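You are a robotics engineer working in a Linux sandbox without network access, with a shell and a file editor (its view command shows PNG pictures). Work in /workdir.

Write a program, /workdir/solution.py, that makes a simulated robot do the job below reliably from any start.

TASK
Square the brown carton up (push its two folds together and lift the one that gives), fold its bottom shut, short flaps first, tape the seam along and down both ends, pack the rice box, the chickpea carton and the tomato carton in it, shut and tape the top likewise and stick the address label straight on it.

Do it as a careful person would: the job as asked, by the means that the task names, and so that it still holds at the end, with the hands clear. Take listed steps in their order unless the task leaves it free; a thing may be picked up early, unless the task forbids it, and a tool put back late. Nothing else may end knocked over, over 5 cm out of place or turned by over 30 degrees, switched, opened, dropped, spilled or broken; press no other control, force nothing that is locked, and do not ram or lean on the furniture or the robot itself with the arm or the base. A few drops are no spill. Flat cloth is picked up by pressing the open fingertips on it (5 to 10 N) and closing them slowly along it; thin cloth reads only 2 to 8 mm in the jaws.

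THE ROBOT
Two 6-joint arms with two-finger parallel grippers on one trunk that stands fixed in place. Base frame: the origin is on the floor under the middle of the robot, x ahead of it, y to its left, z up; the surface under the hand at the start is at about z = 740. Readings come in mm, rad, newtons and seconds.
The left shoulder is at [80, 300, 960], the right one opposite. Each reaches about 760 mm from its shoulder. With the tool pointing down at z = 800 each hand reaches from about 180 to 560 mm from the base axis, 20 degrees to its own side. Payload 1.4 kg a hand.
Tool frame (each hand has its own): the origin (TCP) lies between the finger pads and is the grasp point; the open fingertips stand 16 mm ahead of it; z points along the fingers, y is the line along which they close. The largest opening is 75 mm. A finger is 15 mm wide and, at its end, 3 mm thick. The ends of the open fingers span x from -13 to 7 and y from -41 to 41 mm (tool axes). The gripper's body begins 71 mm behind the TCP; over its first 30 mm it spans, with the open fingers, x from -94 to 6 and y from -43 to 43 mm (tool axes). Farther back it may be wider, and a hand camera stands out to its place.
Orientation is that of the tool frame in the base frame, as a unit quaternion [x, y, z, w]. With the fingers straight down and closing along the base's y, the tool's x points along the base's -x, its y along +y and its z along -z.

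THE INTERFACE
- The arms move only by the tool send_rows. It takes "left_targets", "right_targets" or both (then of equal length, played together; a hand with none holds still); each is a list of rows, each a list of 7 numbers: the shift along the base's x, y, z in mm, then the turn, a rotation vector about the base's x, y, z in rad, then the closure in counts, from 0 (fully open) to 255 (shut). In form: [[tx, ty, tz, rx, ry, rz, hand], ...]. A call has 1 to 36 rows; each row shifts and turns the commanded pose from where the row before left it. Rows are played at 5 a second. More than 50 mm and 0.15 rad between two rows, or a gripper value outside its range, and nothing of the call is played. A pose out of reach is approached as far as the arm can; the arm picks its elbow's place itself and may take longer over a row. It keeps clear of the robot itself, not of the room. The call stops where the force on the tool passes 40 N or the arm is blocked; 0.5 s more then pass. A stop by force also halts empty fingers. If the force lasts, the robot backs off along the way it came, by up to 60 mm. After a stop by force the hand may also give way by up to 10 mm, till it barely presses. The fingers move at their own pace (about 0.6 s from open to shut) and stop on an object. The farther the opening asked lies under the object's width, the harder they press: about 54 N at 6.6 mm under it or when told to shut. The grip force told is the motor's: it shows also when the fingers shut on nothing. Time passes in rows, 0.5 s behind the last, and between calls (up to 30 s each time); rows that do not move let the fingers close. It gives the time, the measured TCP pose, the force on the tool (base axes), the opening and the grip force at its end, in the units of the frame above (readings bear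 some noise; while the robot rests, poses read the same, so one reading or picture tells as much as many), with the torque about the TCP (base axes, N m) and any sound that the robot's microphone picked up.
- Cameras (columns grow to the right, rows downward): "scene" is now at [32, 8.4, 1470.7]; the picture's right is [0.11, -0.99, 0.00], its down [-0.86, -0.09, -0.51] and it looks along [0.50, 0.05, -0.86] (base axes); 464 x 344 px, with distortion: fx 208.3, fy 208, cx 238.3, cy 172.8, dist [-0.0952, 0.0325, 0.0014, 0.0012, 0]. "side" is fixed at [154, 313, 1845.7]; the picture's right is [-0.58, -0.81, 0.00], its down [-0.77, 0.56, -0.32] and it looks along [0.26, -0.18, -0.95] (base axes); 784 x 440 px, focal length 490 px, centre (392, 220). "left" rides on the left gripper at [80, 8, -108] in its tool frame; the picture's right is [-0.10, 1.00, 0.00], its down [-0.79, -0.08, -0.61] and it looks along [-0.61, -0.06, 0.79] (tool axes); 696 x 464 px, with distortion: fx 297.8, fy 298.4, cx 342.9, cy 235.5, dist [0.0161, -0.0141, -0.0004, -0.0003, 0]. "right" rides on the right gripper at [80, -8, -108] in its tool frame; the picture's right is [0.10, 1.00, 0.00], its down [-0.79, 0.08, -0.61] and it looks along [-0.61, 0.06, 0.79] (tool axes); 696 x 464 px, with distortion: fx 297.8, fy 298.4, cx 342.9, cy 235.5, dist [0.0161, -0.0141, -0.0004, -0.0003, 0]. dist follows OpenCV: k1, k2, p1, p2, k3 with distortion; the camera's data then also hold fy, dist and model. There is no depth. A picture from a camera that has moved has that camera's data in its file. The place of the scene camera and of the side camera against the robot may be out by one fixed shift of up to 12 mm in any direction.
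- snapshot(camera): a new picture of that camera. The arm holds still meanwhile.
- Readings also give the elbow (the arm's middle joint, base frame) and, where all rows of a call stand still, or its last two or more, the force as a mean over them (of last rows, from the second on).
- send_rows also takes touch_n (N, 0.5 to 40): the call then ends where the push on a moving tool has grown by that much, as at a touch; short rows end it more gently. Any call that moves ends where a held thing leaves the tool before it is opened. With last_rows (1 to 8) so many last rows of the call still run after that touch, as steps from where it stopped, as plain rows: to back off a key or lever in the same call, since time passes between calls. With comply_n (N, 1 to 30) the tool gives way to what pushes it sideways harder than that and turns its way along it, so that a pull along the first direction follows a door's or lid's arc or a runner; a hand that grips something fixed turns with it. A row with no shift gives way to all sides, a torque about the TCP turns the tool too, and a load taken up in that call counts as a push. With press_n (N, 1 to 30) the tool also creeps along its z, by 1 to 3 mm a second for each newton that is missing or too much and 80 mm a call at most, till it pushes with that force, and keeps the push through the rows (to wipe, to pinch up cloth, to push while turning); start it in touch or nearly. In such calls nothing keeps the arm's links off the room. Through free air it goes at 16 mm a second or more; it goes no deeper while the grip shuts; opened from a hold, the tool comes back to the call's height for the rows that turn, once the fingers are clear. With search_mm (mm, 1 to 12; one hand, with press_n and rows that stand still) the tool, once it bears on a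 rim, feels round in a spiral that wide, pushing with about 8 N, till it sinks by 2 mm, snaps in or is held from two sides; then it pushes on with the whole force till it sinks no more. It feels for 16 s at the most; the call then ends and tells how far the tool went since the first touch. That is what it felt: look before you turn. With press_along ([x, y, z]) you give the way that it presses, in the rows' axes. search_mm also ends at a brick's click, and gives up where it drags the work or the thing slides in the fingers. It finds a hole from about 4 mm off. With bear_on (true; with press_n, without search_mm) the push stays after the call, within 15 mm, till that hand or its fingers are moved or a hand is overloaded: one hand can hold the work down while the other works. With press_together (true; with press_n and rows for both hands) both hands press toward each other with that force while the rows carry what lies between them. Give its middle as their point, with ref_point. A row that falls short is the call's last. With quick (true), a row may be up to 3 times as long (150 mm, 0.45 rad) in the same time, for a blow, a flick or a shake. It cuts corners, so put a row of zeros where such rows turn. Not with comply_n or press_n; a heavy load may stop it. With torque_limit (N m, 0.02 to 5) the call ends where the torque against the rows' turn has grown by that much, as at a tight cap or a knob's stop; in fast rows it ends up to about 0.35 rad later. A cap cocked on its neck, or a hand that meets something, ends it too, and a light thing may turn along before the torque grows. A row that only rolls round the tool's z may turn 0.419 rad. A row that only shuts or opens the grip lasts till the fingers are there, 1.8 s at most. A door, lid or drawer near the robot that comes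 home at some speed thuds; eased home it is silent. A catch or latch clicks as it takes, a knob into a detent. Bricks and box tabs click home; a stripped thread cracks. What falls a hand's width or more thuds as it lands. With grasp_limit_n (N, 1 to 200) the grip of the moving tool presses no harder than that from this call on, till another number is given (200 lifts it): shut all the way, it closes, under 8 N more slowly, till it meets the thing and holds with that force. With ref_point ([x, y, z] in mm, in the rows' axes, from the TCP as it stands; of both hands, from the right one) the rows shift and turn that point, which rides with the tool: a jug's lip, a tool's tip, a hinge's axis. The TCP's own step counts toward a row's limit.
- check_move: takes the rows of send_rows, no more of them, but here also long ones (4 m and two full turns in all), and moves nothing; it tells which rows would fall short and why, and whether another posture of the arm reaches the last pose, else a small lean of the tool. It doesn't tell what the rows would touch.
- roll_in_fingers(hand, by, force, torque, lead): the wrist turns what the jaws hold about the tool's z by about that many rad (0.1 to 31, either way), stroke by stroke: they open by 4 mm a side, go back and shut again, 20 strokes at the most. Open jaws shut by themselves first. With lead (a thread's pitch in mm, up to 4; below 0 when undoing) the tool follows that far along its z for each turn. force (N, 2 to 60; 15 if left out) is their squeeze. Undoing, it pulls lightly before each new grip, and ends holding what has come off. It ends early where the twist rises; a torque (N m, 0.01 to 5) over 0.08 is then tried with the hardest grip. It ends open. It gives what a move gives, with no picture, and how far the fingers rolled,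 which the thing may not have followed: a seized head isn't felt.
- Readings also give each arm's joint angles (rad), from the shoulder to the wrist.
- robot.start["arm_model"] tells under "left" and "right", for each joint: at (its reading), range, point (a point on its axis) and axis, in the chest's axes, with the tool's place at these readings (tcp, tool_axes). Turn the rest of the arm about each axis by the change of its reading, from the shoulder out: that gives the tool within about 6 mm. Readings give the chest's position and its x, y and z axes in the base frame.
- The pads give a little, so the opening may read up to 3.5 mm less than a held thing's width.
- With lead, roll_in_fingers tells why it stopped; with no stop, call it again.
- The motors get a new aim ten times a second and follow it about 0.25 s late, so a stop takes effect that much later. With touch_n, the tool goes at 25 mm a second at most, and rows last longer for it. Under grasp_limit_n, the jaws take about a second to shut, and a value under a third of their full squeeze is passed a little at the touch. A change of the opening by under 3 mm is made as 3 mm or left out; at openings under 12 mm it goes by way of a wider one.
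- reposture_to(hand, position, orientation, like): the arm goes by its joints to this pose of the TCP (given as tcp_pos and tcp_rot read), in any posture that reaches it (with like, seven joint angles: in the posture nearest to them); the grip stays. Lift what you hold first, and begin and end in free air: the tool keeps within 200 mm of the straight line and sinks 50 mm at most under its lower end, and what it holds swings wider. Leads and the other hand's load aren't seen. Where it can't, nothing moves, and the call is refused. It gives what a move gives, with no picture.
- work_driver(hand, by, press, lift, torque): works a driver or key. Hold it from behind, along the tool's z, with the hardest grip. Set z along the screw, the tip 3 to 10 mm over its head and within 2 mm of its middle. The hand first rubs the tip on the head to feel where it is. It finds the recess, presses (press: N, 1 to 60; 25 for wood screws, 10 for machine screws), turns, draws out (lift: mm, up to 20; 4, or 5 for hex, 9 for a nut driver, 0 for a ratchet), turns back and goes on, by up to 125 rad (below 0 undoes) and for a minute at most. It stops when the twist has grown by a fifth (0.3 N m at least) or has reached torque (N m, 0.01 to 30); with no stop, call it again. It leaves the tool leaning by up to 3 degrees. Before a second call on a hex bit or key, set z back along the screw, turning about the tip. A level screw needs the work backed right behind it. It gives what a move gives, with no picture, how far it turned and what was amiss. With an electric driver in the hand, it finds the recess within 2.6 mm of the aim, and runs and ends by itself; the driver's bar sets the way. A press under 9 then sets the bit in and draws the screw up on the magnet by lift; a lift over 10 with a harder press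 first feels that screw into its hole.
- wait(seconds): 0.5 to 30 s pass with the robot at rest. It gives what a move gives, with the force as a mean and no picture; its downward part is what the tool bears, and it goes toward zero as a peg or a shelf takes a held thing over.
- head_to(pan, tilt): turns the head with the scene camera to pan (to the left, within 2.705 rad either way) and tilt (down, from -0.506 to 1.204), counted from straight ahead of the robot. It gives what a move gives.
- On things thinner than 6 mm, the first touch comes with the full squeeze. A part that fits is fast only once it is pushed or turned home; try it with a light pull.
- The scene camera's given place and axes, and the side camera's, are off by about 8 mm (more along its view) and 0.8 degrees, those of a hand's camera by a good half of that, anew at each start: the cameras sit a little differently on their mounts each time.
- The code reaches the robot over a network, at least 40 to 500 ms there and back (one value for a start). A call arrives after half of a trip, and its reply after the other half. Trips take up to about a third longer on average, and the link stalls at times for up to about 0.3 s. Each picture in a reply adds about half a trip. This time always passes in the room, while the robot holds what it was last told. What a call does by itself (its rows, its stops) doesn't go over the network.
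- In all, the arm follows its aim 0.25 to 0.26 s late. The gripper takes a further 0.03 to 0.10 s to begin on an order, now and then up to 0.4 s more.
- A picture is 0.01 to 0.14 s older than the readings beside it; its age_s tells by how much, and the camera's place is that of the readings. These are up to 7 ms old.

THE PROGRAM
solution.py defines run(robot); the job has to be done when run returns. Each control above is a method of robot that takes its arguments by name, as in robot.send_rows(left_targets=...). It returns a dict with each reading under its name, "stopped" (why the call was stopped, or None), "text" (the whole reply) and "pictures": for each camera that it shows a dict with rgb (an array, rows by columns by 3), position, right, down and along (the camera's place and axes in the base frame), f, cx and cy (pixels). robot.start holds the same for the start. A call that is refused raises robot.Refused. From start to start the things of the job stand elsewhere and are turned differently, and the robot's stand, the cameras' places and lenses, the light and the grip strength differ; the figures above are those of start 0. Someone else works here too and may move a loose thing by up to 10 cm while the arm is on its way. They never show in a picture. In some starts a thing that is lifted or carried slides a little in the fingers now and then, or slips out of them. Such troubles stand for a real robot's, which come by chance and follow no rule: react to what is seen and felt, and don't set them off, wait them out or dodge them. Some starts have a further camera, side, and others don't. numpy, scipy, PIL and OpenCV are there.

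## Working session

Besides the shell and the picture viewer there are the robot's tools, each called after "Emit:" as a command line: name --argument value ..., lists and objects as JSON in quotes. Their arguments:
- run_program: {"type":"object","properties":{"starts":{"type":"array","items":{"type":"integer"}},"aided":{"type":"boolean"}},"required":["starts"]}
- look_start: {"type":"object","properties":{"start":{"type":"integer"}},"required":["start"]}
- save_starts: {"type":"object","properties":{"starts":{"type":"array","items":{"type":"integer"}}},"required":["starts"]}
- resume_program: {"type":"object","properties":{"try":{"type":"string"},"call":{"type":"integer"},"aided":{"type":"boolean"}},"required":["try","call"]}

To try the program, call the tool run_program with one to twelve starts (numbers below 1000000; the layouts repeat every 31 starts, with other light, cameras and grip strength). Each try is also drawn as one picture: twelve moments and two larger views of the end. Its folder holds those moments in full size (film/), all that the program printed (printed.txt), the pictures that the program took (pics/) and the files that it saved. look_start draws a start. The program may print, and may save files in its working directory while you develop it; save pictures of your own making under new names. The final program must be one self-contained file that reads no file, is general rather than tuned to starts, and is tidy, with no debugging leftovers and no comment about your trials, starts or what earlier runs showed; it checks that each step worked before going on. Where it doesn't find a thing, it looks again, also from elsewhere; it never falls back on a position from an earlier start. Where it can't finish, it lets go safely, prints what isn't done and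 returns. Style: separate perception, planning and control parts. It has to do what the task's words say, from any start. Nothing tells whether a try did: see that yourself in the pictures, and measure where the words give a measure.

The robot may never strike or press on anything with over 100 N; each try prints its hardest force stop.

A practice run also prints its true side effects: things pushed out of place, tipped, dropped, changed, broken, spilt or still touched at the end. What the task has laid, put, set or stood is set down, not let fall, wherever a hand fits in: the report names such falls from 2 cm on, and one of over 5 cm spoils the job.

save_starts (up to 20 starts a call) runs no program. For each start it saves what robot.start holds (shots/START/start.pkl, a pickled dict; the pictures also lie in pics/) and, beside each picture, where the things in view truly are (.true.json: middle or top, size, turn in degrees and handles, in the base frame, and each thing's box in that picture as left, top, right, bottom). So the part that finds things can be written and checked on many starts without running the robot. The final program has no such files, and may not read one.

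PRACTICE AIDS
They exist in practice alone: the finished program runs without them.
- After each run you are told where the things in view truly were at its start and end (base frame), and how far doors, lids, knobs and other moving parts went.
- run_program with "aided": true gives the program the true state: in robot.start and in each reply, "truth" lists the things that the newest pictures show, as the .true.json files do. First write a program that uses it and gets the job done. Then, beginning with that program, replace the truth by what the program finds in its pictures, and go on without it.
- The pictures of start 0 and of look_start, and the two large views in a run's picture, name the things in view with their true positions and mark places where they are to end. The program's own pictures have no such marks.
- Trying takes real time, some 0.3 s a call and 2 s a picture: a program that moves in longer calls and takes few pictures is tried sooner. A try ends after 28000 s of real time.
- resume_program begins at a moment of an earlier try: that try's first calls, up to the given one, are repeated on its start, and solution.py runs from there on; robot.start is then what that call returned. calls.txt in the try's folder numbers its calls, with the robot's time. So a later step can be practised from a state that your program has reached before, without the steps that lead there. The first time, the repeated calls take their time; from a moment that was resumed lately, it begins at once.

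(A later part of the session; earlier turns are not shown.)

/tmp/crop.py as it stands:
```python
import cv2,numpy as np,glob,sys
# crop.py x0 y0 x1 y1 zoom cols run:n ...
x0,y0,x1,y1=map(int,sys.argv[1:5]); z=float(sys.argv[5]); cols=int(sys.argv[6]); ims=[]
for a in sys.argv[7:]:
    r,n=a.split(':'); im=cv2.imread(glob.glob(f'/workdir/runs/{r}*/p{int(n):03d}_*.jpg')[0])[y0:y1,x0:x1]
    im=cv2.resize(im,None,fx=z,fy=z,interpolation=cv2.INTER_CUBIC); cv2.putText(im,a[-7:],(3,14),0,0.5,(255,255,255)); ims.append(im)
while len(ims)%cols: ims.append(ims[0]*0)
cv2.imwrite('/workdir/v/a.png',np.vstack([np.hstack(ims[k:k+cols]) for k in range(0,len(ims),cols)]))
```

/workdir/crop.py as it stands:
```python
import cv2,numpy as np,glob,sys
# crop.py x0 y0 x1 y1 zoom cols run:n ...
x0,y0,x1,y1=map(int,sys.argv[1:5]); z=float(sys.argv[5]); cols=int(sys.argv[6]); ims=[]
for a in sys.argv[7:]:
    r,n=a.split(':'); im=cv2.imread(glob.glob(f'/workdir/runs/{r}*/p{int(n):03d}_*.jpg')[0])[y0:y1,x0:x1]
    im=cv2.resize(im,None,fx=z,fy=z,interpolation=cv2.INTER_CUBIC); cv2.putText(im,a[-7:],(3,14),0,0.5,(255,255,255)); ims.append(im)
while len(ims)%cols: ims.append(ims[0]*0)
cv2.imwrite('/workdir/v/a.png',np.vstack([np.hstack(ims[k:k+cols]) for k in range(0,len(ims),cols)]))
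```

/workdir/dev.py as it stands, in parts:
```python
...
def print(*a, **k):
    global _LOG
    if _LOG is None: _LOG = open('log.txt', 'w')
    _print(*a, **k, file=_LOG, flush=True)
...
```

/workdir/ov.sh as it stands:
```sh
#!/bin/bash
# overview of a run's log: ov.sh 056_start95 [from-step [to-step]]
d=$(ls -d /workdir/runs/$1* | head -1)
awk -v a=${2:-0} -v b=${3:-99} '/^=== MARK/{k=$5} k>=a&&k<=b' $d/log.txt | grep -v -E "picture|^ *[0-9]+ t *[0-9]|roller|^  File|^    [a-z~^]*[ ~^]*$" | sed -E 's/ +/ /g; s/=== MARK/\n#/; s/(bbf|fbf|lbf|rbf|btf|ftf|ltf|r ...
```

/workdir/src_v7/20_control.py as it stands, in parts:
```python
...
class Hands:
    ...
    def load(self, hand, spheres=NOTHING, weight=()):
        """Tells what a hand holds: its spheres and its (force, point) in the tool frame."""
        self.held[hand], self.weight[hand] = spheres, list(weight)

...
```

```bash
cd /workdir; for r in 076_start206 076_start200 076_start201 076_start203; do echo $r; awk '/MARK.*step 2/{f=1} /MARK.*step 3/{f=0} f' runs/$r/log.txt | grep -v picture | awk '/plan Squaring/{n++} n>=1' | tail -n +12 | head -22 | cut -c1-230; done
```

```text
076_start206
 60 t111.4 | r [484 -313 752] e[0. 0. 0.] r[0 0 0] F[-1 0 0] o4.0 TOUCH2r
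   drift {'left': array([ 1.1, 20.7,  6.8]), 'right': array([ 1.7, 19.3, -2.6])} -0.31370849898473807 span 417.3786322382564
 61 t113.6 | l [481 114 761] e[5.1 7.1 -1.1] r[2 -1 1] F[1 6 0] o0.0 | r [482 -301 759] e[1.9 -9.7 -6.3] r[-3 -1 1] F[-1 -4 1] o3.6 
   span 411.5 of 410.0
 62 t116.3 | l [478 103 768] e[7.2 16.1 -7.5] r[5 -2 2] F[0 11 0] o0.0 | r [480 -291 778] e[2. -18.4 -15.3] r[-6 -2 1] F[-2 -10  0] o3.2 
   span 407.6 of 409.6
 63 t120.2 | l [474 90 777] e[10.8 27.8 -16.2] r[8 -2 3] F[-1 17 1] o0.0 | r [478 -276 817] e[2.2 -22.1 -18. ] r[-7 -3 1] F[1 -19  4] o3.2 
   span 396.1 of 405.6
 64 t122.5 | l [480 116 760] e[5.3 7.1 -0.6] r[2 -1 1] F[-1 6 1] o0.0 | r [482 -258 866] e[-0.9 -2.9 -1.8] r[0 0 0] F[1 -6 2] o4.0 
   span 376.8 of 380.9
 65 t125.4 | l [481 121 757] e[4.4 3.6 1.5] r[1 -1 1] F[-1 5 0] o0.0 | r [484 -141 912] e[-0.9 3.7 8.9] r[3 1 0] F[2 -2 5] o4.3 
   span 289.2 of 296.1
 66 t126.7 | r [485 -150 904] e[-2.6 9. 15.4] r[6 0 0] F[1 -2 8] o4.3 
 67 t128.2 | l [486 163 818] e[3.6 -5.4 5. ] r[-2 -1 0] F[0 0 0] o0.0 
 68 t131.8 | l [230 520 990] e[-1. -0.7 -0.4] r[0 0 0] F[0 0 -1] o0.0 
 69 t135.7 | r [485 -19 854] e[-6.2 -2.4 -2.1] r[0 1 0] F[-1 -2 1] o4.0 
 70 t139.0 | r [485 -119 934] e[-0.7 2.6 -0.1] r[0 0 0] F[0 0 -1] o4.0 
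 71 t140.4 | r [484 -179 964] e[-1.1 2.6 0.2] r[0 0 0] F[-2 1 -1] o4.0 
     faces 0 1.12 0.0 0.08
   C=None tip 0 [430.1  97.4] 58.5 skew 21  (4334 0.72 0.57) (4473 0.77 0.30) (4016 0.70 0.47) (3982 0.70 0.46) ERR [-6.9 37.3] -14.6 miss 73 bbf=0 btf=0 bw=141 ftf=0 lbf=0 ltf=1 rbf=0 rtf=1 rw=38
 73 t144.1 | r [230 -520 990] e[0.8 -2.1 -1.1] r[0 0 0] F[0 0 0] o4.0 
     faces 0 1.13 0.01 0.08
076_start200
 81 t156.3 | r [394 -292 761] e[0. 0. 0.] r[0 0 0] F[0 0 0] o3.9 TOUCH2r
   drift {'left': array([ 0.2, 21.8,  7.4]), 'right': array([-0.1, 26.8,  6.4])} 9.486291501015216 span 410.99922730275404
 82 t158.5 | l [384 130 763] e[2.1 6.7 -2.2] r[2 -1 1] F[1 6 2] o0.0 | r [392 -280 768] e[2.6 -8.3 -7. ] r[-3 -2 0] F[0 -8 1] o3.6 
   span 405.2 of 410.0
 83 t161.3 | l [382 121 770] e[4. 14.7 -8.6] r[5 -1 1] F[0 12 1] o0.0 | r [389 -271 787] e[4.8 -16.5 -16.8] r[-6 -3 1] F[1 -10 -1] o3.4 
   span 402.3 of 409.6
 84 t165.2 | l [380 109 779] e[6.5 25.2 -17.9] r[9 -1 3] F[-1 21 4] o0.0 | r [387 -258 828] e[7.1 -21.8 -22.5] r[-8 -4 2] F[1 -17  3] o3.4 
   span 395.0 of 405.6
 85 t167.6 | l [383 132 762] e[3.6 7. -1.7] r[2 -1 1] F[0 5 2] o0.0 | r [392 -237 876] e[4.5 -2.6 -2.3] r[0 -1 -1] F[0 -8 5] o3.9 
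   span 374.7 of 380.9
 86 t170.6 | l [384 137 758] e[3.4 0.9 1.4] r[1 -1 1] F[0 1 0] o0.0 | r [391 -120 921] e[0.6 1.5 -1.1] r[1 0 0] F[0 -1 -1] o3.9 
   span 283.6 of 296.1
 87 t171.8 | r [392 -129 914] e[-0.5 5.4 3.9] r[2 1 0] F[-2 0 3] o4.2 
 88 t173.3 | l [386 177 819] e[2.1 -3.1 4.7] r[-1 0 0] F[0 0 -1] o0.0 
 89 t177.1 | l [230 520 990] e[1.7 -0.9 -0.4] r[0 0 0] F[-1 1 0] o0.0 
 90 t181.0 | r [388  2 863] e[1.8 5. 6.1] r[2 0 0] F[0 -2 4] o3.9 
 91 t184.4 | r [391 -98 943] e[1.2 1.7 -2.6] r[1 0 0] F[-2 1 0] o3.9 
 92 t185.9 | r [392 -158 973] e[0.4 1.1 -1. ] r[1 0 0] F[-1 1 -1] o3.9 
     faces 0 1.27 0.0 0.01
   C=0 tip 0 [383.2  14.2] 88.8 skew 9  (6680 0.78 0.92) (4321 0.56 0.08) (4768 0.64 0.07) (5636 0.76 0.15) ERR [-3.3 11.7] -0.7 miss 24 bbf=0 btf=0 bw=106 fbf=0 ftf=0 ltf=0 lw=73 rbf=0 rtf=0 rw=73
076_start201
 70 t124.8 | r [481 -292 756] e[0. 0. 0.] r[0 0 0] F[1 -1 0] o3.9 TOUCH2r
   drift {'left': array([-0.4, 22.4,  1.5]), 'right': array([ 0.5, 18.2,  1.3])} 4.786291501015285 span 420.2833252468254
 71 t126.9 | l [467 138 756] e[3.7 6.8 -0.7] r[2 0 1] F[1 6 1] o0.0 | r [479 -280 763] e[3.7 -10.2 -6.4] r[-2 -1 1] F[1 -8 1] o3.6 
   span 414.6 of 410.0
 72 t129.6 | l [464 128 763] e[4.8 16.5 -7.6] r[5 -1 1] F[0 10 0] o0.0 | r [478 -270 782] e[2.7 -18.8 -16.9] r[-6 -2 2] F[0 -9 0] o3.4 
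   span 411.9 of 409.6
 73 t133.4 | l [461 114 772] e[7.7 27.9 -16. ] r[9 -1 3] F[-1 18 0] o0.0 | r [477 -255 822] e[4. -23.5 -19.3] r[-7 -3 2] F[-1 -17  4] o3.4 
   span 402.3 of 405.6
 74 t135.7 | l [467 140 755] e[3.3 8.1 -0.8] r[2 0 1] F[0 4 -1] o0.0 | r [479 -237 870] e[2.1 -5.5 -2.6] r[0 0 0] F[1 -6 3] o3.9 
   span 385.6 of 380.9
 75 t138.5 | l [467 145 752] e[3.1 4.8 1.4] r[1 0 1] F[-2 3 1] o0.0 | r [478 -120 916] e[0.8 2.7 7.6] r[3 1 0] F[1 -2 3] o4.2 
   span 297.8 of 296.1
 76 t139.8 | r [480 -129 908] e[-0.6 7. 13.8] r[5 1 0] F[-1 -1 7] o4.4 
 77 t141.3 | l [470 190 813] e[1.3 -4.2 6. ] r[-1 0 0] F[0 -1 0] o0.0 
 78 t144.5 | l [230 520 990] e[3.2 1.3 -1.2] r[0 -1 0] F[0 0 -1] o0.0 
 79 t148.4 | r [476  2 858] e[1.3 3.6 9.9] r[3 1 0] F[-1 -3 6] o4.2 
 80 t151.8 | r [478 -98 938] e[0.4 2.2 -1.9] r[0 1 0] F[-1 1 0] o3.9 
 81 t153.2 | r [479 -158 968] e[1.7 0.7 0.4] r[1 0 0] F[-2 1 0] o3.9 
     faces 0 1.31 0.01 -0.0
   C=0 tip 0 [474.7  22.8] 89.4 skew 11  (4900 0.72 0.88) (2981 0.47 0.12) (3279 0.57 0.10) (3651 0.68 0.12) ERR [ 1.7 16.8] -1.7 miss 24 bbf=0 btf=0 bw=106 fbf=0 ftf=0 lbf=0 ltf=0 lw=73 rbf=0 rw=73
076_start203
 73 t116.0 | r [458 -303 761] e[0. 0. 0.] r[0 0 0] F[-1 0 0] o4.0 TOUCH2r
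   drift {'left': array([ 0.7, 20.8,  1.1]), 'right': array([ 1. , 22.4,  6.4])} 5.786291501015285 span 414.51212949299116
 74 t118.1 | l [462 122 755] e[6.  6.8 -1. ] r[2 -2 1] F[0 7 1] o0.0 | r [457 -290 768] e[0.2 -9.7 -8.1] r[-3 -1 0] F[0 -7 2] o3.6 
   span 408.8 of 410.0
 75 t120.7 | l [458 111 761] e[10.2 15.2 -7.3] r[5 -2 2] F[1 10 2] o0.0 | r [456 -281 787] e[-0.4 -19. -19.2] r[-7 -2 1] F[1 -10  0] o3.2 
   span 405.9 of 409.6
 76 t124.5 | l [453 98 770] e[16.1 26. -15.7] r[8 -3 3] F[-1 19 3] o0.0 | r [456 -267 827] e[-0.9 -24.2 -22.6] r[-8 -3 2] F[0 -19  3] o3.0 
   span 396.9 of 405.6
 77 t126.7 | l [462 124 754] e[7.9 6.4 -1.1] r[2 -1 1] F[-1 8 4] o0.0 | r [459 -247 875] e[0.5 -4.6 -5.5] r[-1 0 0] F[0 -8 4] o4.0 
   span 379.0 of 380.9
 78 t129.4 | l [463 129 751] e[6.4 3. 0.8] r[1 -1 1] F[0 4 1] o0.0 | r [463 -130 921] e[-1.7 1.8 2. ] r[2 1 0] F[1 -2 4] o4.2 
   span 293.2 of 296.1
 79 t130.6 | r [465 -140 913] e[-1.3 6.6 8.4] r[4 0 0] F[-2 -1 6] o4.4 
 80 t132.0 | l [471 171 812] e[2.8 -4.4 2.9] r[-1 -1 0] F[0 0 -1] o0.0 
 81 t135.5 | l [230 520 990] e[1.7 -1.6 2.7] r[0 0 0] F[1 2 0] o0.0 
 82 t139.3 | r [467 -9 863] e[-9.9 -2.7 9.8] r[2 3 0] F[-4 -11 14] o4.0 
 83 t142.5 | r [464 -109 943] e[-1.  1.4 -3. ] r[0 0 0] F[2 -1 0] o4.0 
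 84 t143.8 | r [462 -169 973] e[-2.1 1.4 -2.8] r[1 0 0] F[0 0 0] o4.0 
     faces 0 1.17 0.01 -0.01
   C=0 tip 0 [464.2  -2.5] 81.3 skew 13  (8296 0.84 0.99) (5130 0.67 0.10) (5701 0.74 0.08) (6671 0.86 0.12) ERR [ 3.5 20. ] -0.1 miss 21 bbf=0 btf=-1 bw=104 fbf=1 ftf=0 lbf=0 ltf=2 lw=75 rbf=0 rw=75
```

```bash
cd /workdir; for r in 076_start20{0,1,2,3,4,5,7}; do echo $r; ./ov.sh $r 3 3 1300 | sed -E 's/moved=False[^|]*\|//g; s/\([0-9 .]+\) ?//g'; done
```

```text
076_start200
|# 93 step 3 stand it bottom up t 186| Standing 0.39|  SLIP [251.8 250.2 250.1 250. 244.8 241. ]| faces 0 0.66 -0.0 0.01| faces 90 0.69 0.01 -0.01| C=1 tip 0 [474.9 -22.2] 72.7 skew 1 ERR [ 56.9 -12.6] 0.8 miss 185 lw=90 rw=90| faces 0 0.67 -0.0 -0.0| faces 90 0.69 0.01 -0.0| C=1 tip 0 [474.1 -23.3] 72.7 skew 1 ERR [130.4 -28.8] -56.5 miss 134 |!!! Dropped('the carton has left the hands')|

076_start201
|# 82 step 3 stand it bottom up t 153| Standing 0.48|  spans [253 252 252 252 248 247 246 246]| faces 90 0.76 0.01 -0.0| faces 0 0.75 -0.01 0.0| C=0 tip 90 [417.6 -3.3] 101.8 skew 12 ERR [ 5.4 -0.7] 4.3 miss 15 lw=78 rw=78| Carrying 1.0|  SLIP [230.4 202.2]| C=0 tip 90 [468.7 -9.4] 127.6 skew 32 ERR [ 4.8 -0.7] 12.1 miss 42 lw=57 rw=57| C=0 tip 90 [468.9 -9.3] 127.9 skew 33 |!!! Dropped('the carton has left the hands')| Carrying 0.87|  SLIP [224.2 199.5]| C=0 tip 90 [494.4 -0.9] 145.7 skew 33 ERR [ 4.7 -5.8] 9.7 miss 48 lw=57 rw=57| C=0 tip 90 [494.1 -0.5] 145.8 skew 34 |!!! Dropped('the carton has left the hands')| Carrying -0.63|!!! Failure('no way found for carrying')| Carrying -0.63|!!! Failure('no way found for carrying')|!!! ^^^^^^^^| return step()| self

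076_start202
|# 71 step 3 stand it bottom up t 157| Standing 0.38|  spans [249 249 249 248 248 248 248 248]| faces 90 0.65 0.01 -0.01| faces 0 0.61 -0.01 0.0| C=0 tip 90 [431.6 -1. ] 90.7 skew 0 ERR [ 4.5 -0.6] 0.2 miss 1 lw=89 rw=89|

076_start203
|# 85 step 3 stand it bottom up t 144| Carrying 1.0|  spans [241 240 238 238]| C=0 tip 0 [472.5 39. ] 87.5 skew 17 ERR [ 1.9 28. ] -0.7 miss 28 lw=70 rw=70| Carrying 1.0|  spans [241 239 235 235]| C=0 tip 0 [463.7 43.4] 89.7 skew 20 ERR [ 0.9 32.6] -0.5 miss 33 lw=67 rw=67| Standing 0.43|  spans [242 242 242 242 243 242 242 242]| faces 90 0.63 0.01 -0.01| faces 0 0.6 -0.01 -0.0| C=0 tip 90 [434.3 7. ] 89.4 skew -1 ERR [1.8 2.5] -0.1 miss 1 lw=90 rw=90|

076_start204
|# 91 step 3 stand it bottom up t 170| Standing 0.33|  spans [247 246 246 247 247 247 247 246]| faces 90 0.56 0.01 -0.01| faces 0 0.54 0.01 0.0| C=0 tip 90 [381.4 26.7] 93.0 skew -3 ERR [2.8 0.2] 0.2 miss 3 lw=92 rw=92|

076_start205
|# 82 step 3 stand it bottom up t 155| Standing 0.43|  spans [250 250 250 249 249 250 249 249]| faces 90 0.66 0.0 -0.0| faces 0 0.61 0.0 0.0| C=0 tip 90 [418.1 -2.2] 88.0 skew 2 ERR [ 3.6 -3.8] 0.9 miss 3 lw=88 rw=88|

076_start207
|# 82 step 3 stand it bottom up t 155| Standing 0.39|  spans [252 250 250 250 251 250 250 250]| faces 90 0.73 0.0 -0.0| faces 0 0.67 0.0 -0.0| C=0 tip 90 [430.2 3. ] 82.4 skew -6 ERR [4.1 2.2] -2.0 miss 5 lw=94 rw=94|
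```

```bash
cd /workdir; for r in 076_start200 076_start201 076_start202; do echo $r; awk '/MARK.*step 3/{f=1} /MARK.*step 4/{f=0} f' runs/$r/log.txt | grep -v picture | head -22 | cut -c1-200; done; python3 crop.py 130 90 350 270 2.2 4 076_start200:93 076_start200:97 076_start201:82 076_start201:98 2>&1; ls runs/076_start200/*scene.jpg | sed 's/.*\/p//; s/_.*//' | tr '\n' ' ';  ls runs/076_start201/*scene.jpg | sed 's/.*\/p//; s/_.*//' | tr '\n' ' '
```

```text
076_start200
=== MARK 93 step 3 stand it bottom up t 186
    plan Standing 0.39
 94 t192.0 | l [384 191 830] e[-0.7 -0.1 0.9] r[0 0 0] F[0 1 1] o59.9 
 95 t195.6 | r [376 -188 830] e[-0.1 1.7 2. ] r[0 0 0] F[1 0 -2] o59.4 
   moved=False tip 0 [383.4  15. ] 88.5 skew 9  (6621 0.77 0.80) (6621 0.77 0.80) ERR [-3.1  8. ] -2.1 miss 27 bbf=0 bw=106 fbf=0 ftf=0 lbf=0 ltf=0 lw=73 rbf=0 rtf=0 rw=73
 97 t198.2 | l [384 161 830] e[1.1 0.8 1.6] r[0 0 0] F[0 3 1] o59.9 | r [377 -133 830] e[-1. -1.3 0.3] r[0 0 0] F[0 -2 2] o59.6 
 98 t200.3 | l [386 156 831] e[0. 0. 0.] r[0 0 0] F[0 8 0] o59.9 | r [376 -127 830] e[0. 0. 0.] r[0 0 0] F[-1 -8 2] o59.4 
 99 t202.0 | l [390 154 858] e[0. 0. 0.] r[0 0 0] F[2 9 -3] o59.9 | r [373 -127 862] e[0. 0. 0.] r[0 0 0] F[-3 -9 -1] o59.4 
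100 t203.5 | l [389 151 894] e[0. 0. 0.] r[0 0 0] F[1 10 -3] o59.9 | r [376 -130 903] e[0. 0. 0.] r[0 0 0] F[-3 -10 -1] o59.4 
101 t205.0 | l [388 148 916] e[0. 0. 0.] r[0 0 0] F[1 12 -2] o59.9 | r [380 -133 924] e[0. 0. 0.] r[0 0 0] F[-1 -11 -1] o59.4 
102 t206.6 | l [387 142 921] e[0. 0. 0.] r[0 0 0] F[-1 4 -1] o59.9 | r [382 -134 925] e[0. 0. 0.] r[0 0 0] F[0 -4 0] o59.6 
103 t208.2 | l [392 138 913] e[0. 0. 0.] r[0 0 0] F[3 8 1] o59.9 | r [384 -135 908] e[0. 0. 0.] r[0 0 0] F[-1 -8 1] o59.6 
   SLIP [251.8 250.2 250.1 250.  244.8 241. ]
104 t210.4 | l [394 213 913] e[-7.7 -3.6 -8.7] r[2 2 -1] F[0 0 1] o59.9 | r [381 -210 908] e[0.6 1.5 -3.3] r[-1 0 0] F[0 0 1] o59.4 
     faces 0 0.66 -0.0 0.01
     faces 90 0.69 0.01 -0.01
   C=1 tip 0 [474.9 -22.2] 72.7 skew 1  (6606 0.82 0.61) (6590 0.82 0.63) (6946 0.78 0.76) (6946 0.78 0.76) ERR [ 56.9 -12.6] 0.8 miss 185 bbf=0 bw=89 fbf=0 ftf=1 lbf=0 ltf=0 lw=90 rbf=0 rtf=0 rw=90
106 t215.2 | l [230 520 990] e[2.1 -1.3 -0.2] r[0 0 1] F[-1 -1 0] o59.9 
107 t219.3 | r [230 -520 990] e[-1.6 0.7 0.8] r[0 0 -1] F[1 -1 1] o59.4 
     faces 0 0.67 -0.0 -0.0
     faces 90 0.69 0.01 -0.0
   C=1 tip 0 [474.1 -23.3] 72.7 skew 1  (6594 0.82 0.65) (6586 0.82 0.67) (6947 0.78 0.82) (6944 0.78 0.81) ERR [130.4 -28.8] -56.5 miss 134 rbf=0
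076_start201
=== MARK 82 step 3 stand it bottom up t 153
    plan Standing 0.48
 83 t159.0 | l [474 200 830] e[-1.7 -0.8 1.5] r[0 0 0] F[-1 -1 1] o60.1 
 84 t161.8 | r [470 -184 830] e[-0.9 1.3 -0.6] r[0 0 0] F[0 0 0] o60.3 
   moved=False tip 0 [475.1  21.7] 88.9 skew 10  (4853 0.71 0.83) (4853 0.71 0.83) ERR [ 2.1 15.7] -2.2 miss 24 bbf=0 btf=0 bw=106 fbf=0 ftf=0 lbf=0 ltf=0 lw=73 rbf=0 rw=73
 86 t164.1 | l [474 170 830] e[-1.  1.3 0.3] r[0 0 0] F[0 3 0] o60.1 | r [471 -124 830] e[1.3 -0.9 2.8] r[0 0 0] F[1 -2 1] o60.3 
 87 t166.1 | l [475 165 830] e[0. 0. 0.] r[0 0 0] F[0 9 0] o60.1 | r [472 -119 833] e[0. 0. 0.] r[0 0 0] F[0 -10  2] o60.3 
 88 t167.5 | l [475 164 858] e[0. 0. 0.] r[0 0 0] F[0 9 -1] o60.1 | r [471 -120 861] e[0. 0. 0.] r[0 0 0] F[1 -10 -2] o60.3 
 89 t169.0 | l [465 158 895] e[0. 0. 0.] r[0 0 0] F[0 11 -1] o60.1 | r [465 -125 896] e[0. 0. 0.] r[0 0 0] F[2 -12 -1] o60.3 
 90 t170.5 | l [455 153 916] e[0. 0. 0.] r[0 0 0] F[0 11 -1] o60.1 | r [456 -130 918] e[0. 0. 0.] r[0 0 0] F[0 -10 -1] o60.3 
 91 t172.0 | l [444 146 919] e[0. 0. 0.] r[0 0 0] F[-2 7 1] o60.1 | r [446 -134 920] e[0. 0. 0.] r[0 0 0] F[0 -7 0] o60.1 
 92 t173.4 | l [433 139 901] e[0. 0. 0.] r[0 0 0] F[-4 10 1] o60.1 | r [440 -139 902] e[0. 0. 0.] r[0 0 0] F[0 -10 -1] o60.1 
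 93 t174.9 | l [431 138 879] e[0. 0. 0.] r[0 0 0] F[-4 10 4] o60.3 | r [440 -140 880] e[0. 0. 0.] r[0 0 0] F[2 -11 -1] o60.3 
 94 t175.9 | l [432 137 878] e[0. 0. 0.] r[0 0 0] F[-3 13 4] o60.3 | r [441 -140 880] e[0. 0. 0.] r[0 0 0] F[2 -11  1] o60.3 
   spans [253 252 252 252 248 247 246 246]
 95 t178.0 | l [436 177 878] e[2. -4. -4.2] r[0 0 0] F[-1 -1 0] o60.1 | r [436 -177 878] e[-6.  6. -5.4] r[-1 1 2] F[0 1 0] o60.3 
     faces 90 0.76 0.01 -0.0
     faces 0 0.75 -0.01 0.0
   C=0 tip 90 [417.6  -3.3] 101.8 skew 12  (5966 0.76 0.83) (5845 0.77 0.55) ERR [ 5.4 -0.7] 4.3 miss 15 bbf=0 btf=1 bw=101 ftf=0 lbf=0 ltf=0 lw=78 rbf=0 rtf=0 rw=78
    plan Carrying 1.0
 97 t183.8 | l [378 166 901] e[-1.7 0.5 -0.6] r[0 0 0] F[1 0 -1] o0.0 
 98 t189.7 | r [449 -174 901] e[-1.2 -0.4 -0.6] r[0 0 0] F[2 0 1] o0.0 
076_start202
=== MARK 71 step 3 stand it bottom up t 157
    plan Standing 0.38
 72 t163.1 | l [429 182 850] e[-0.8 0.4 1.1] r[0 0 0] F[1 2 -1] o60.1 
 73 t166.7 | r [383 -197 850] e[-0.2 -0.6 0.6] r[0 0 0] F[-1 0 2] o60.5 
   moved=False tip 0 [410.6   7.2] 83.2 skew 10  (8582 0.81 0.98) (8582 0.81 0.98) ERR [ 5.9 20.5] -0.8 miss 21 bbf=0 btf=-1 bw=101 ftf=0 lbf=0 ltf=1 lw=78 rbf=0 rtf=0 rw=78
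 75 t169.7 | l [425 153 850] e[-0.1 -0. -0.7] r[0 0 0] F[2 0 0] o60.1 | r [390 -140 850] e[0.3 -0.2 0.5] r[0 0 0] F[0 0 0] o60.5 
 76 t172.1 | l [426 146 849] e[0. 0. 0.] r[0 0 0] F[2 9 -1] o60.1 | r [392 -132 850] e[0. 0. 0.] r[0 0 0] F[-1 -11  1] o60.5 
 77 t173.9 | l [428 146 878] e[0. 0. 0.] r[0 0 0] F[1 9 -1] o60.1 | r [397 -132 879] e[0. 0. 0.] r[0 0 0] F[-1 -10 -2] o60.5 
 78 t175.7 | l [431 146 913] e[0. 0. 0.] r[0 0 0] F[0 10 -1] o60.1 | r [407 -134 913] e[0. 0. 0.] r[0 0 0] F[-1 -10 -1] o60.5 
 79 t177.5 | l [432 144 930] e[0. 0. 0.] r[0 0 0] F[1 13 -1] o60.1 | r [415 -135 933] e[0. 0. 0.] r[0 0 0] F[-2 -11 -1] o60.5 
 80 t179.3 | l [436 143 927] e[0. 0. 0.] r[0 0 0] F[1 12 0] o60.1 | r [426 -136 929] e[0. 0. 0.] r[0 0 0] F[-2 -12 -1] o60.5 
 81 t181.1 | l [438 142 903] e[0. 0. 0.] r[0 0 0] F[-2 11 0] o60.1 | r [437 -138 908] e[0. 0. 0.] r[0 0 0] F[0 -10  1] o60.5 
 82 t182.9 | l [439 141 877] e[0. 0. 0.] r[0 0 0] F[-1 12 0] o60.1 | r [440 -138 879] e[0. 0. 0.] r[0 0 0] F[1 -13 -2] o60.5 
 83 t184.3 | l [439 141 873] e[0. 0. 0.] r[0 0 0] F[1 11 -1] o60.1 | r [441 -139 875] e[0. 0. 0.] r[0 0 0] F[-1 -11  0] o60.5 
   spans [249 249 249 248 248 248 248 248]
 84 t186.5 | l [441 177 878] e[-0.8 -5.2 2.3] r[-1 1 0] F[-1 -1 1] o60.1 | r [441 -177 878] e[-2.3 5.4 -0.4] r[0 0 0] F[1 0 1] o60.5 
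     faces 90 0.65 0.01 -0.01
     faces 0 0.61 -0.01 0.0
   C=0 tip 90 [431.6  -1. ] 90.7 skew 0  (8698 0.86 0.93) (8314 0.91 0.52) ERR [ 4.5 -0.6] 0.2 miss 1 bbf=0 btf=-1 bw=90 lbf=0 ltf=1 lw=89 rbf=0 rtf=0 rw=89
Traceback (most recent call last):
  File "/workdir/crop.py", line 5, in <module>
    r,n=a.split(':'); im=cv2.imread(glob.glob(f'/workdir/runs/{r}*/p{int(n):03d}_*.jpg')[0])[y0:y1,x0:x1]
                                    ~~~~~~~~~~~~~~~~~~~~~~~~~~~~~~~~~~~~~~~~~~~~~~~~~~~~^^^
IndexError: list index out of range
006 020 031 045 059 060 063 070 073 093 096 105 108 006 020 034 048 049 052 059 062 082 085 096 099 104 107 110 115 118 
```

```bash
cd /workdir; cat /tmp/t4.py; cat src/10_shapes.py
```

```text
exec(open('/tmp/ev.py').read())
import re,inspect
src=open('/workdir/src/14_eyes.py').read()
body=src[src.index('    def close_up'):src.index('    def share')]
import textwrap
def variant(*subs):
    b=textwrap.dedent(body)
    for o,n in subs: assert o in b; b=b.replace(o,n)
    ns=dict(globals()); exec(b,ns); return ns['close_up']
V1=variant(('''    evidence = layers_of(name, placed(x), size, evidence)[-1][0]
''','''    evidence = layers_of(name, placed(x), size, evidence)[-1][0]
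    if name in ITEMS:
        p, R = placed(x)
        near = np.sign((view.origin - p) @ R[:, 0]) * (size[0] / 2 + 15)
        evidence = evidence * (view.mask([Box((near, 0, 0), (70, 130, size[2])).moved((p, R)).corners()]) == 0)
'''))
rows=[]
for run in sorted(glob.glob('/workdir/runs/0[67]*')):
    r=os.path.basename(run)
    if r<'060': continue
    try: L=open(run+'/log.txt').read()
    except: continue
    for n,hand,nm in re.findall(r'(\d+) picture (left|right)\n   saw (rice|chic|toma)',L):
        try: E,d=eyes_at(r,int(n))
        except Exception as e: continue
        name={'rice':RICE,'chic':CHICKPEA,'toma':TOMATO}[nm]; t=d['truth'].get(name)
        if not t or hand not in getattr(E,'mounts',{}) or hand not in E.greys: continue
        if np.linalg.norm(E.room.poses[name][0]-t['centre'])>30: continue
        R=Rot.from_quat(d['read'][hand+'_tcp_rot']).as_matrix(); f=unit(-R[:,0]*vec(1,1,0)); s=np.cross(EZ,f); out=[]
        for F in (Eyes.close_up,V1):
            F(E,hand,name); e=vec(*LAST['x'][:2],LAST['x'][3])-t['centre']; out+=[e@f,e@s,e[2],LAST['a'][1]*100]
        rows.append((r,int(n),nm,out))
A=np.array([o for *_,o in rows]); print(len(A)); print('mean',A.mean(0)); print('sd',A.std(0)); print('max',np.abs(A).max(0))
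for r in rows:
    if abs(r[3][0])>8 or abs(r[3][4])>8 or r[3][7]<45: print(r[:3],np.array(r[3]))
D=np.array([np.subtract(b[3],a[3]) for a,b in zip(rows,rows[1:]) if a[0]==b[0] and b[1]-a[1]==2]); print('diff sd',D.std(0),np.abs(D).max(0))


# ---------------------------------------------------------------- planning: shapes and clearance

class Box:
    """An oriented box; axes is a rotation matrix or a heading in degrees."""

    def __init__(self, centre, size, axes=0.0):
        self.centre, self.half = np.array(centre, float), np.array(size, float) / 2
        self.axes = turn(EZ, axes) if np.isscalar(axes) else axes

    @property
    def pose(self):
        return self.centre, self.axes

    def distance(self, points):
        d = np.abs((points - self.centre) @ self.axes) - self.half
        return np.linalg.norm(np.maximum(d, 0), axis=-1) + np.minimum(d.max(-1), 0)

    def corners(self):
        return self.centre + (np.array(list(itertools.product((-1, 1), repeat=3))) * self.half) @ self.axes.T

    def moved(self, pose):
        """This box, given in the frame of a pose, in the base frame."""
        return Box(pose[0] + pose[1] @ self.centre, 2 * self.half, pose[1] @ self.axes)

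    def spheres(self):
        """Rows of centre and radius that fill the box."""
        r = np.clip(self.half.min(), 10, 22)
        spans = [np.linspace(-max(h - r, 0), max(h - r, 0), int(np.ceil(h / r))) for h in self.half]
        centres = self.centre + np.array(list(itertools.product(*spans))) @ self.axes.T
        return np.column_stack([centres, np.full(len(centres), r * 1.1)])


def compose(pose, local):
    return pose[0] + pose[1] @ local[0], pose[1] @ local[1]


def inverse(pose):
    return -pose[1].T @ pose[0], pose[1].T


def raised(pose, height):
    return pose[0] + EZ * height, pose[1]


def tool_at(R, point, local=TIP):
    """The tool pose that puts a point of the tool frame at a point of the base frame."""
    return np.asarray(point, float) - R @ np.asarray(local, float), R


def heading(direction):
    return np.degrees(np.arctan2(direction[1], direction[0]))


# Spheres (x, y, z, radius) in the tool frame; a finger's y counts outward from its pad.
FINGER = np.array([[1, 1.5, 14, 2], [-7, 2, 8, 2.5], [1, 4, 2, 5], [-15, 3, -3, 4], [-2, 7, -12, 8],
                   [-22, 6, -14, 7], [-5, 11, -28, 11], [-26, 11, -30, 11], [-46, 9, -33, 10], [-66, 9, -43, 10],
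                   [-84, 9, -47, 9], [-6, 13, -45, 12], [-30, 13, -46, 12], [-55, 13, -48, 11]], float)
PALM = np.array([[x, y, -65, 13] for x in (-7, -32, -56, -81) for y in (-30, 0, 30)]
                + [[-44, 0, z, 29] for z in (-95, -120, -145, -166)] + [[-80, 0, -88, 17]]
                + [[x, 0, -116, 9] for x in (0, 20, 40, 60)] + [[85, 0, -113, 19]], float)
NOTHING = np.zeros((0, 4))
ARM = {h: ArmModel(h) for h in HANDS}


def arm_spheres(hand, q, opening, held=NOTHING):
    """Spheres that fill a hand, what it holds, its wrist and forearm, at joint angles (any leading shape)."""
    p, R, elbow, j4, wrist = ARM[hand].links(q)
    outer = FINGER + vec(0, opening / 2, 0, 0)
    local = np.vstack([outer, outer * vec(1, -1, 1, 1), PALM, held])
    across = np.cross(EZ, wrist - ARM[hand].base)
    back = np.cross((wrist - j4) / 74, across / np.linalg.norm(across, axis=-1, keepdims=True))
    links = [wrist + 45 * back, wrist + 68 * back, (wrist + j4) / 2 + 35 * back] + \
            [j4 + (elbow - j4) * k for k in np.linspace(0, 1, 6)]
    centres = np.concatenate([p[..., None, :] + local[:, :3] @ np.swapaxes(R, -1, -2), np.stack(links, -2)], -2)
    radii = np.concatenate([local[:, 3], [33, 33, 30, 42, 42, 42, 42, 45, 48]])
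    return np.concatenate([centres, np.broadcast_to(radii[:, None], centres.shape[:-1] + (1,))], -1)


def spheres_at(hand, poses, opening, held=NOTHING):
    return arm_spheres(hand, [ARM[hand].joints(pose) for pose in poses], opening, held)


def whole_arm(hand, spheres):
    """The spheres of a hand and its forearm with those of the upper arm."""
    return np.vstack([spheres, np.linspace(spheres[-1], np.append(ARM[hand].base, 45), 6)[1:]])


def reach(hand, poses):
    """The least joint margin over these poses."""
    return min(ARM[hand].margin(*pose[:2]) for pose in poses)


def clearance(spheres, boxes):
    return min([np.min(b.distance(spheres[..., :3]) - spheres[..., 3]) for b in boxes] + [1e3])


def gap_between(one, other):
    """Least gap between two sets of spheres, for each leading index."""
    d = np.linalg.norm(one[..., :, None, :3] - other[..., None, :, :3], axis=-1)
    return np.min(d - one[..., :, None, 3] - other[..., None, :, 3], axis=(-1, -2))


def route(hand, start, end, opening, held, boxes, other, room=40.0):
    """Joint angles from start to end that keep clear of the boxes and of the other arm's spheres."""
    def gaps(q):
        s = arm_spheres(hand, q, opening, held)
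        return np.stack([np.min(b.distance(s[..., :3]) - s[..., 3], -1) for b in boxes] + [gap_between(s, other)], -1)

    def line(a, b):
        return np.linspace(a, b, int(np.abs(b - a).max() / 0.07) + 2)

    limits, ends = ARM[hand].RANGE, np.array([start, end])
    at_ends = gaps(ends) - 2

    def free(q):
        away = np.abs(q[:, None] - ends).max(-1)[..., None] * 60
        return np.all(gaps(q) >= np.minimum(room, np.min(at_ends + away, 1)), -1)

    if free(line(start, end)).all():
        return line(start, end)[1:]
    rng = np.random.default_rng(0)
    around = start + (end - start) * rng.choice([0, 0.5, 1], (420, 1))
    nodes = around + rng.normal(size=(420, 6)) * vec(0.6, 0.6, 0.6, 1, 0.7, 0.7) * rng.uniform(0.1, 1, (420, 1))
    nodes = np.clip(nodes, limits[:, 0] + 0.12, limits[:, 1] - 0.12)
    nodes = np.vstack([ends, nodes[free(nodes)]])
    cost = np.linalg.norm((nodes[:, None] - nodes) * vec(1, 1, 1, 0.6, 0.5, 0.3), axis=-1) ** 1.2 + 0.15
    passed = set()
    for _ in range(600):
        before, path = dijkstra(cost, indices=1, return_predecessors=True)[1], [0]
        if before[0] < 0:
            break
        while path[-1] != 1:
            path.append(before[path[-1]])
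        for edge in zip(path, path[1:]):
            if edge not in passed and not free(line(nodes[edge[0]], nodes[edge[1]])).all():
                cost[edge] = cost[edge[::-1]] = 0
                break
            passed.add(edge)
        else:
            return np.vstack([line(nodes[i], nodes[j])[1:] for i, j in zip(path, path[1:])])
    return route(hand, start, end, opening, held, boxes, other, room - 15) if room > 20 else None
```

```bash
cd /workdir; python3 - <<'E'
import json,glob
f=sorted(glob.glob('shots/0/**/*scene*.true.json',recursive=True))[0]
d=json.load(open(f))
d=d if isinstance(d,list) else d.get('things',d)
for t in d:
    if 'flap' in t['name']: print({k:v for k,v in t.items() if k not in('box','centre','size')}); 
E
./ov.sh 076_start203 8 11 1500 | sed -E 's/moved=False[^|]*\|//g; s/\([0-9 .]+\) ?//g'
```

```text
{'name': 'brown carton back bottom flap', 'handles': [[269.0, -91.0, 752.0]], 'moves': 'turns', 'axis': [0.22, -0.98, 0.0], 'pivot': [337.0, -36.0, 752.0], 'now': 0.0, 'shut_open': [90.0, 0.0]}
{'name': 'brown carton front bottom flap', 'handles': [[215.0, 150.0, 742.0]], 'moves': 'turns', 'axis': [-0.22, 0.98, 0.0], 'pivot': [300.0, 129.0, 742.0], 'now': 0.0, 'shut_open': [90.0, 0.0]}
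{'name': 'brown carton left bottom flap', 'handles': [[226.0, 121.0, 750.0]], 'moves': 'turns', 'axis': [0.22, -0.98, 0.03], 'pivot': [296.0, 165.0, 749.0], 'now': 0.0, 'shut_open': [90.0, 0.0]}
{'name': 'brown carton back top flap', 'handles': [[512.0, 3.0, 752.0]], 'moves': 'turns', 'axis': [-0.22, 0.98, 0.0], 'pivot': [436.0, -14.0, 752.0], 'now': 0.0, 'shut_open': [90.0, 0.0]}
{'name': 'brown carton left top flap', 'handles': [[463.0, 202.0, 749.0]], 'moves': 'turns', 'axis': [-0.22, 0.98, -0.03], 'pivot': [387.0, 185.0, 749.0], 'now': 0.0, 'shut_open': [90.0, 0.0]}
{'name': 'brown carton front top flap', 'handles': [[475.0, 169.0, 742.0]], 'moves': 'turns', 'axis': [0.22, -0.98, 0.0], 'pivot': [399.0, 152.0, 742.0], 'now': 0.0, 'shut_open': [90.0, 0.0]}
|# 305 step 8 spread the short top flaps t 544| Spreading 1.0|  faces 270 0.7 0.01 -0.0| C=0 tip 270 [453.1 -0.6] 87.4 ERR [ 2. -2.6] -0.0 miss 1 ltf=-33 rtf=-35
# 315 step 9 pack the rice box t 573| saw rice [ 370 294 -148] [0.81] ERR [ 2.3 0.2 -0. ] 1| C=0 tip 270 [453. -0.7] 87.5 ERR [ 1.9 -2.6] 0.0 miss 1 ltf=-33 rtf=-35| Packing 0.86| saw rice [ 381 303 -149] [0.81, 0.87] ERR [12.7 8.9 -4.3] 0| saw rice [ 415 245 -149] [0.47, 0.84] ERR [ 34.6 5.4 -23.1] 0| saw rice [ 383 241 -149] [0.83] ERR [ 3. 0.7 -0. ] 0| Packing 0.81| saw rice [ 383 242 -148] [0.8, 1.0] ERR [ 2.7 2.3 -1.5] 1| saw rice [ 391 258 -148] [0.74, 0.63] ERR [11. 18.1 -3.5] 1|  rests 23.244638599599853| share rice box 0.156
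# 340 step 10 pack the chickpea carton t 614| saw chic [ 361 417 -164] [0.85] ERR [ 1.7 -0.3 -0. ] 0| C=None tip 270 [ 468.7 -146.4] 81.1 ERR [ 27.6 133.1] 2.5 miss 2 bbf=90 fbf=90 rbf=89 rtf=-35 rw=87| C=None tip 270 [ 468.7 -146.5] 81.0 ERR [ 27.6 133. ] 2.4 miss 2 bbf=90 fbf=90 rbf=89 rtf=-35 rw=87|!!! Failure('the carton is not to be seen')| saw chic [ 361 417 -165] [0.84] ERR [ 1.9 -0.3 -0. ] 0| C=None tip 270 [ 468.6 -146.5] 81.1 ERR [ 27.5 133. ] 2.5 miss 2 bbf=90 fbf=90 rbf=89 rtf=-35 rw=87| C=None tip 270 [ 468.7 -146.4] 81.1 ERR [ 27.6 133.1] 2.5 miss 2 bbf=90 fbf=90 rbf=89 rtf=-35 rw=87|!!! Failure('the carton is not to be seen')| saw chic [ 362 417 -165] [0.85] ERR [ 2.6 -0.1 -0. ] 0| C=None tip 270 [ 468.6 -146.4] 81.2 ERR [ 27.5 133.1] 2.6 miss 2 bbf=90 fbf=90 rbf=89 rtf=-35 rw=87| C=None tip 270 [ 468.5 -146.5] 81.1 ERR [ 27.4 133. ] 2.5 miss 2 bbf=90 fbf=90 rbf=89 rtf=-35 rw=87|!!! Failure('the carton is not to be seen')|!!! ~~~~~^^^^^^^^^^^^^^^^^^^^^^^^^^^^^^^^^^^| mark(J, k, name); J.persist(step, tries)| return step()| *[("pack the " + name, lambda name=name: self.pack(name)) for name in ITEMS],| self.confirm()| raise Failure("the carton is not to be seen" if found is None else "the carton has not followed")|<run_path>.Failure: the carton is not to be seen||
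```

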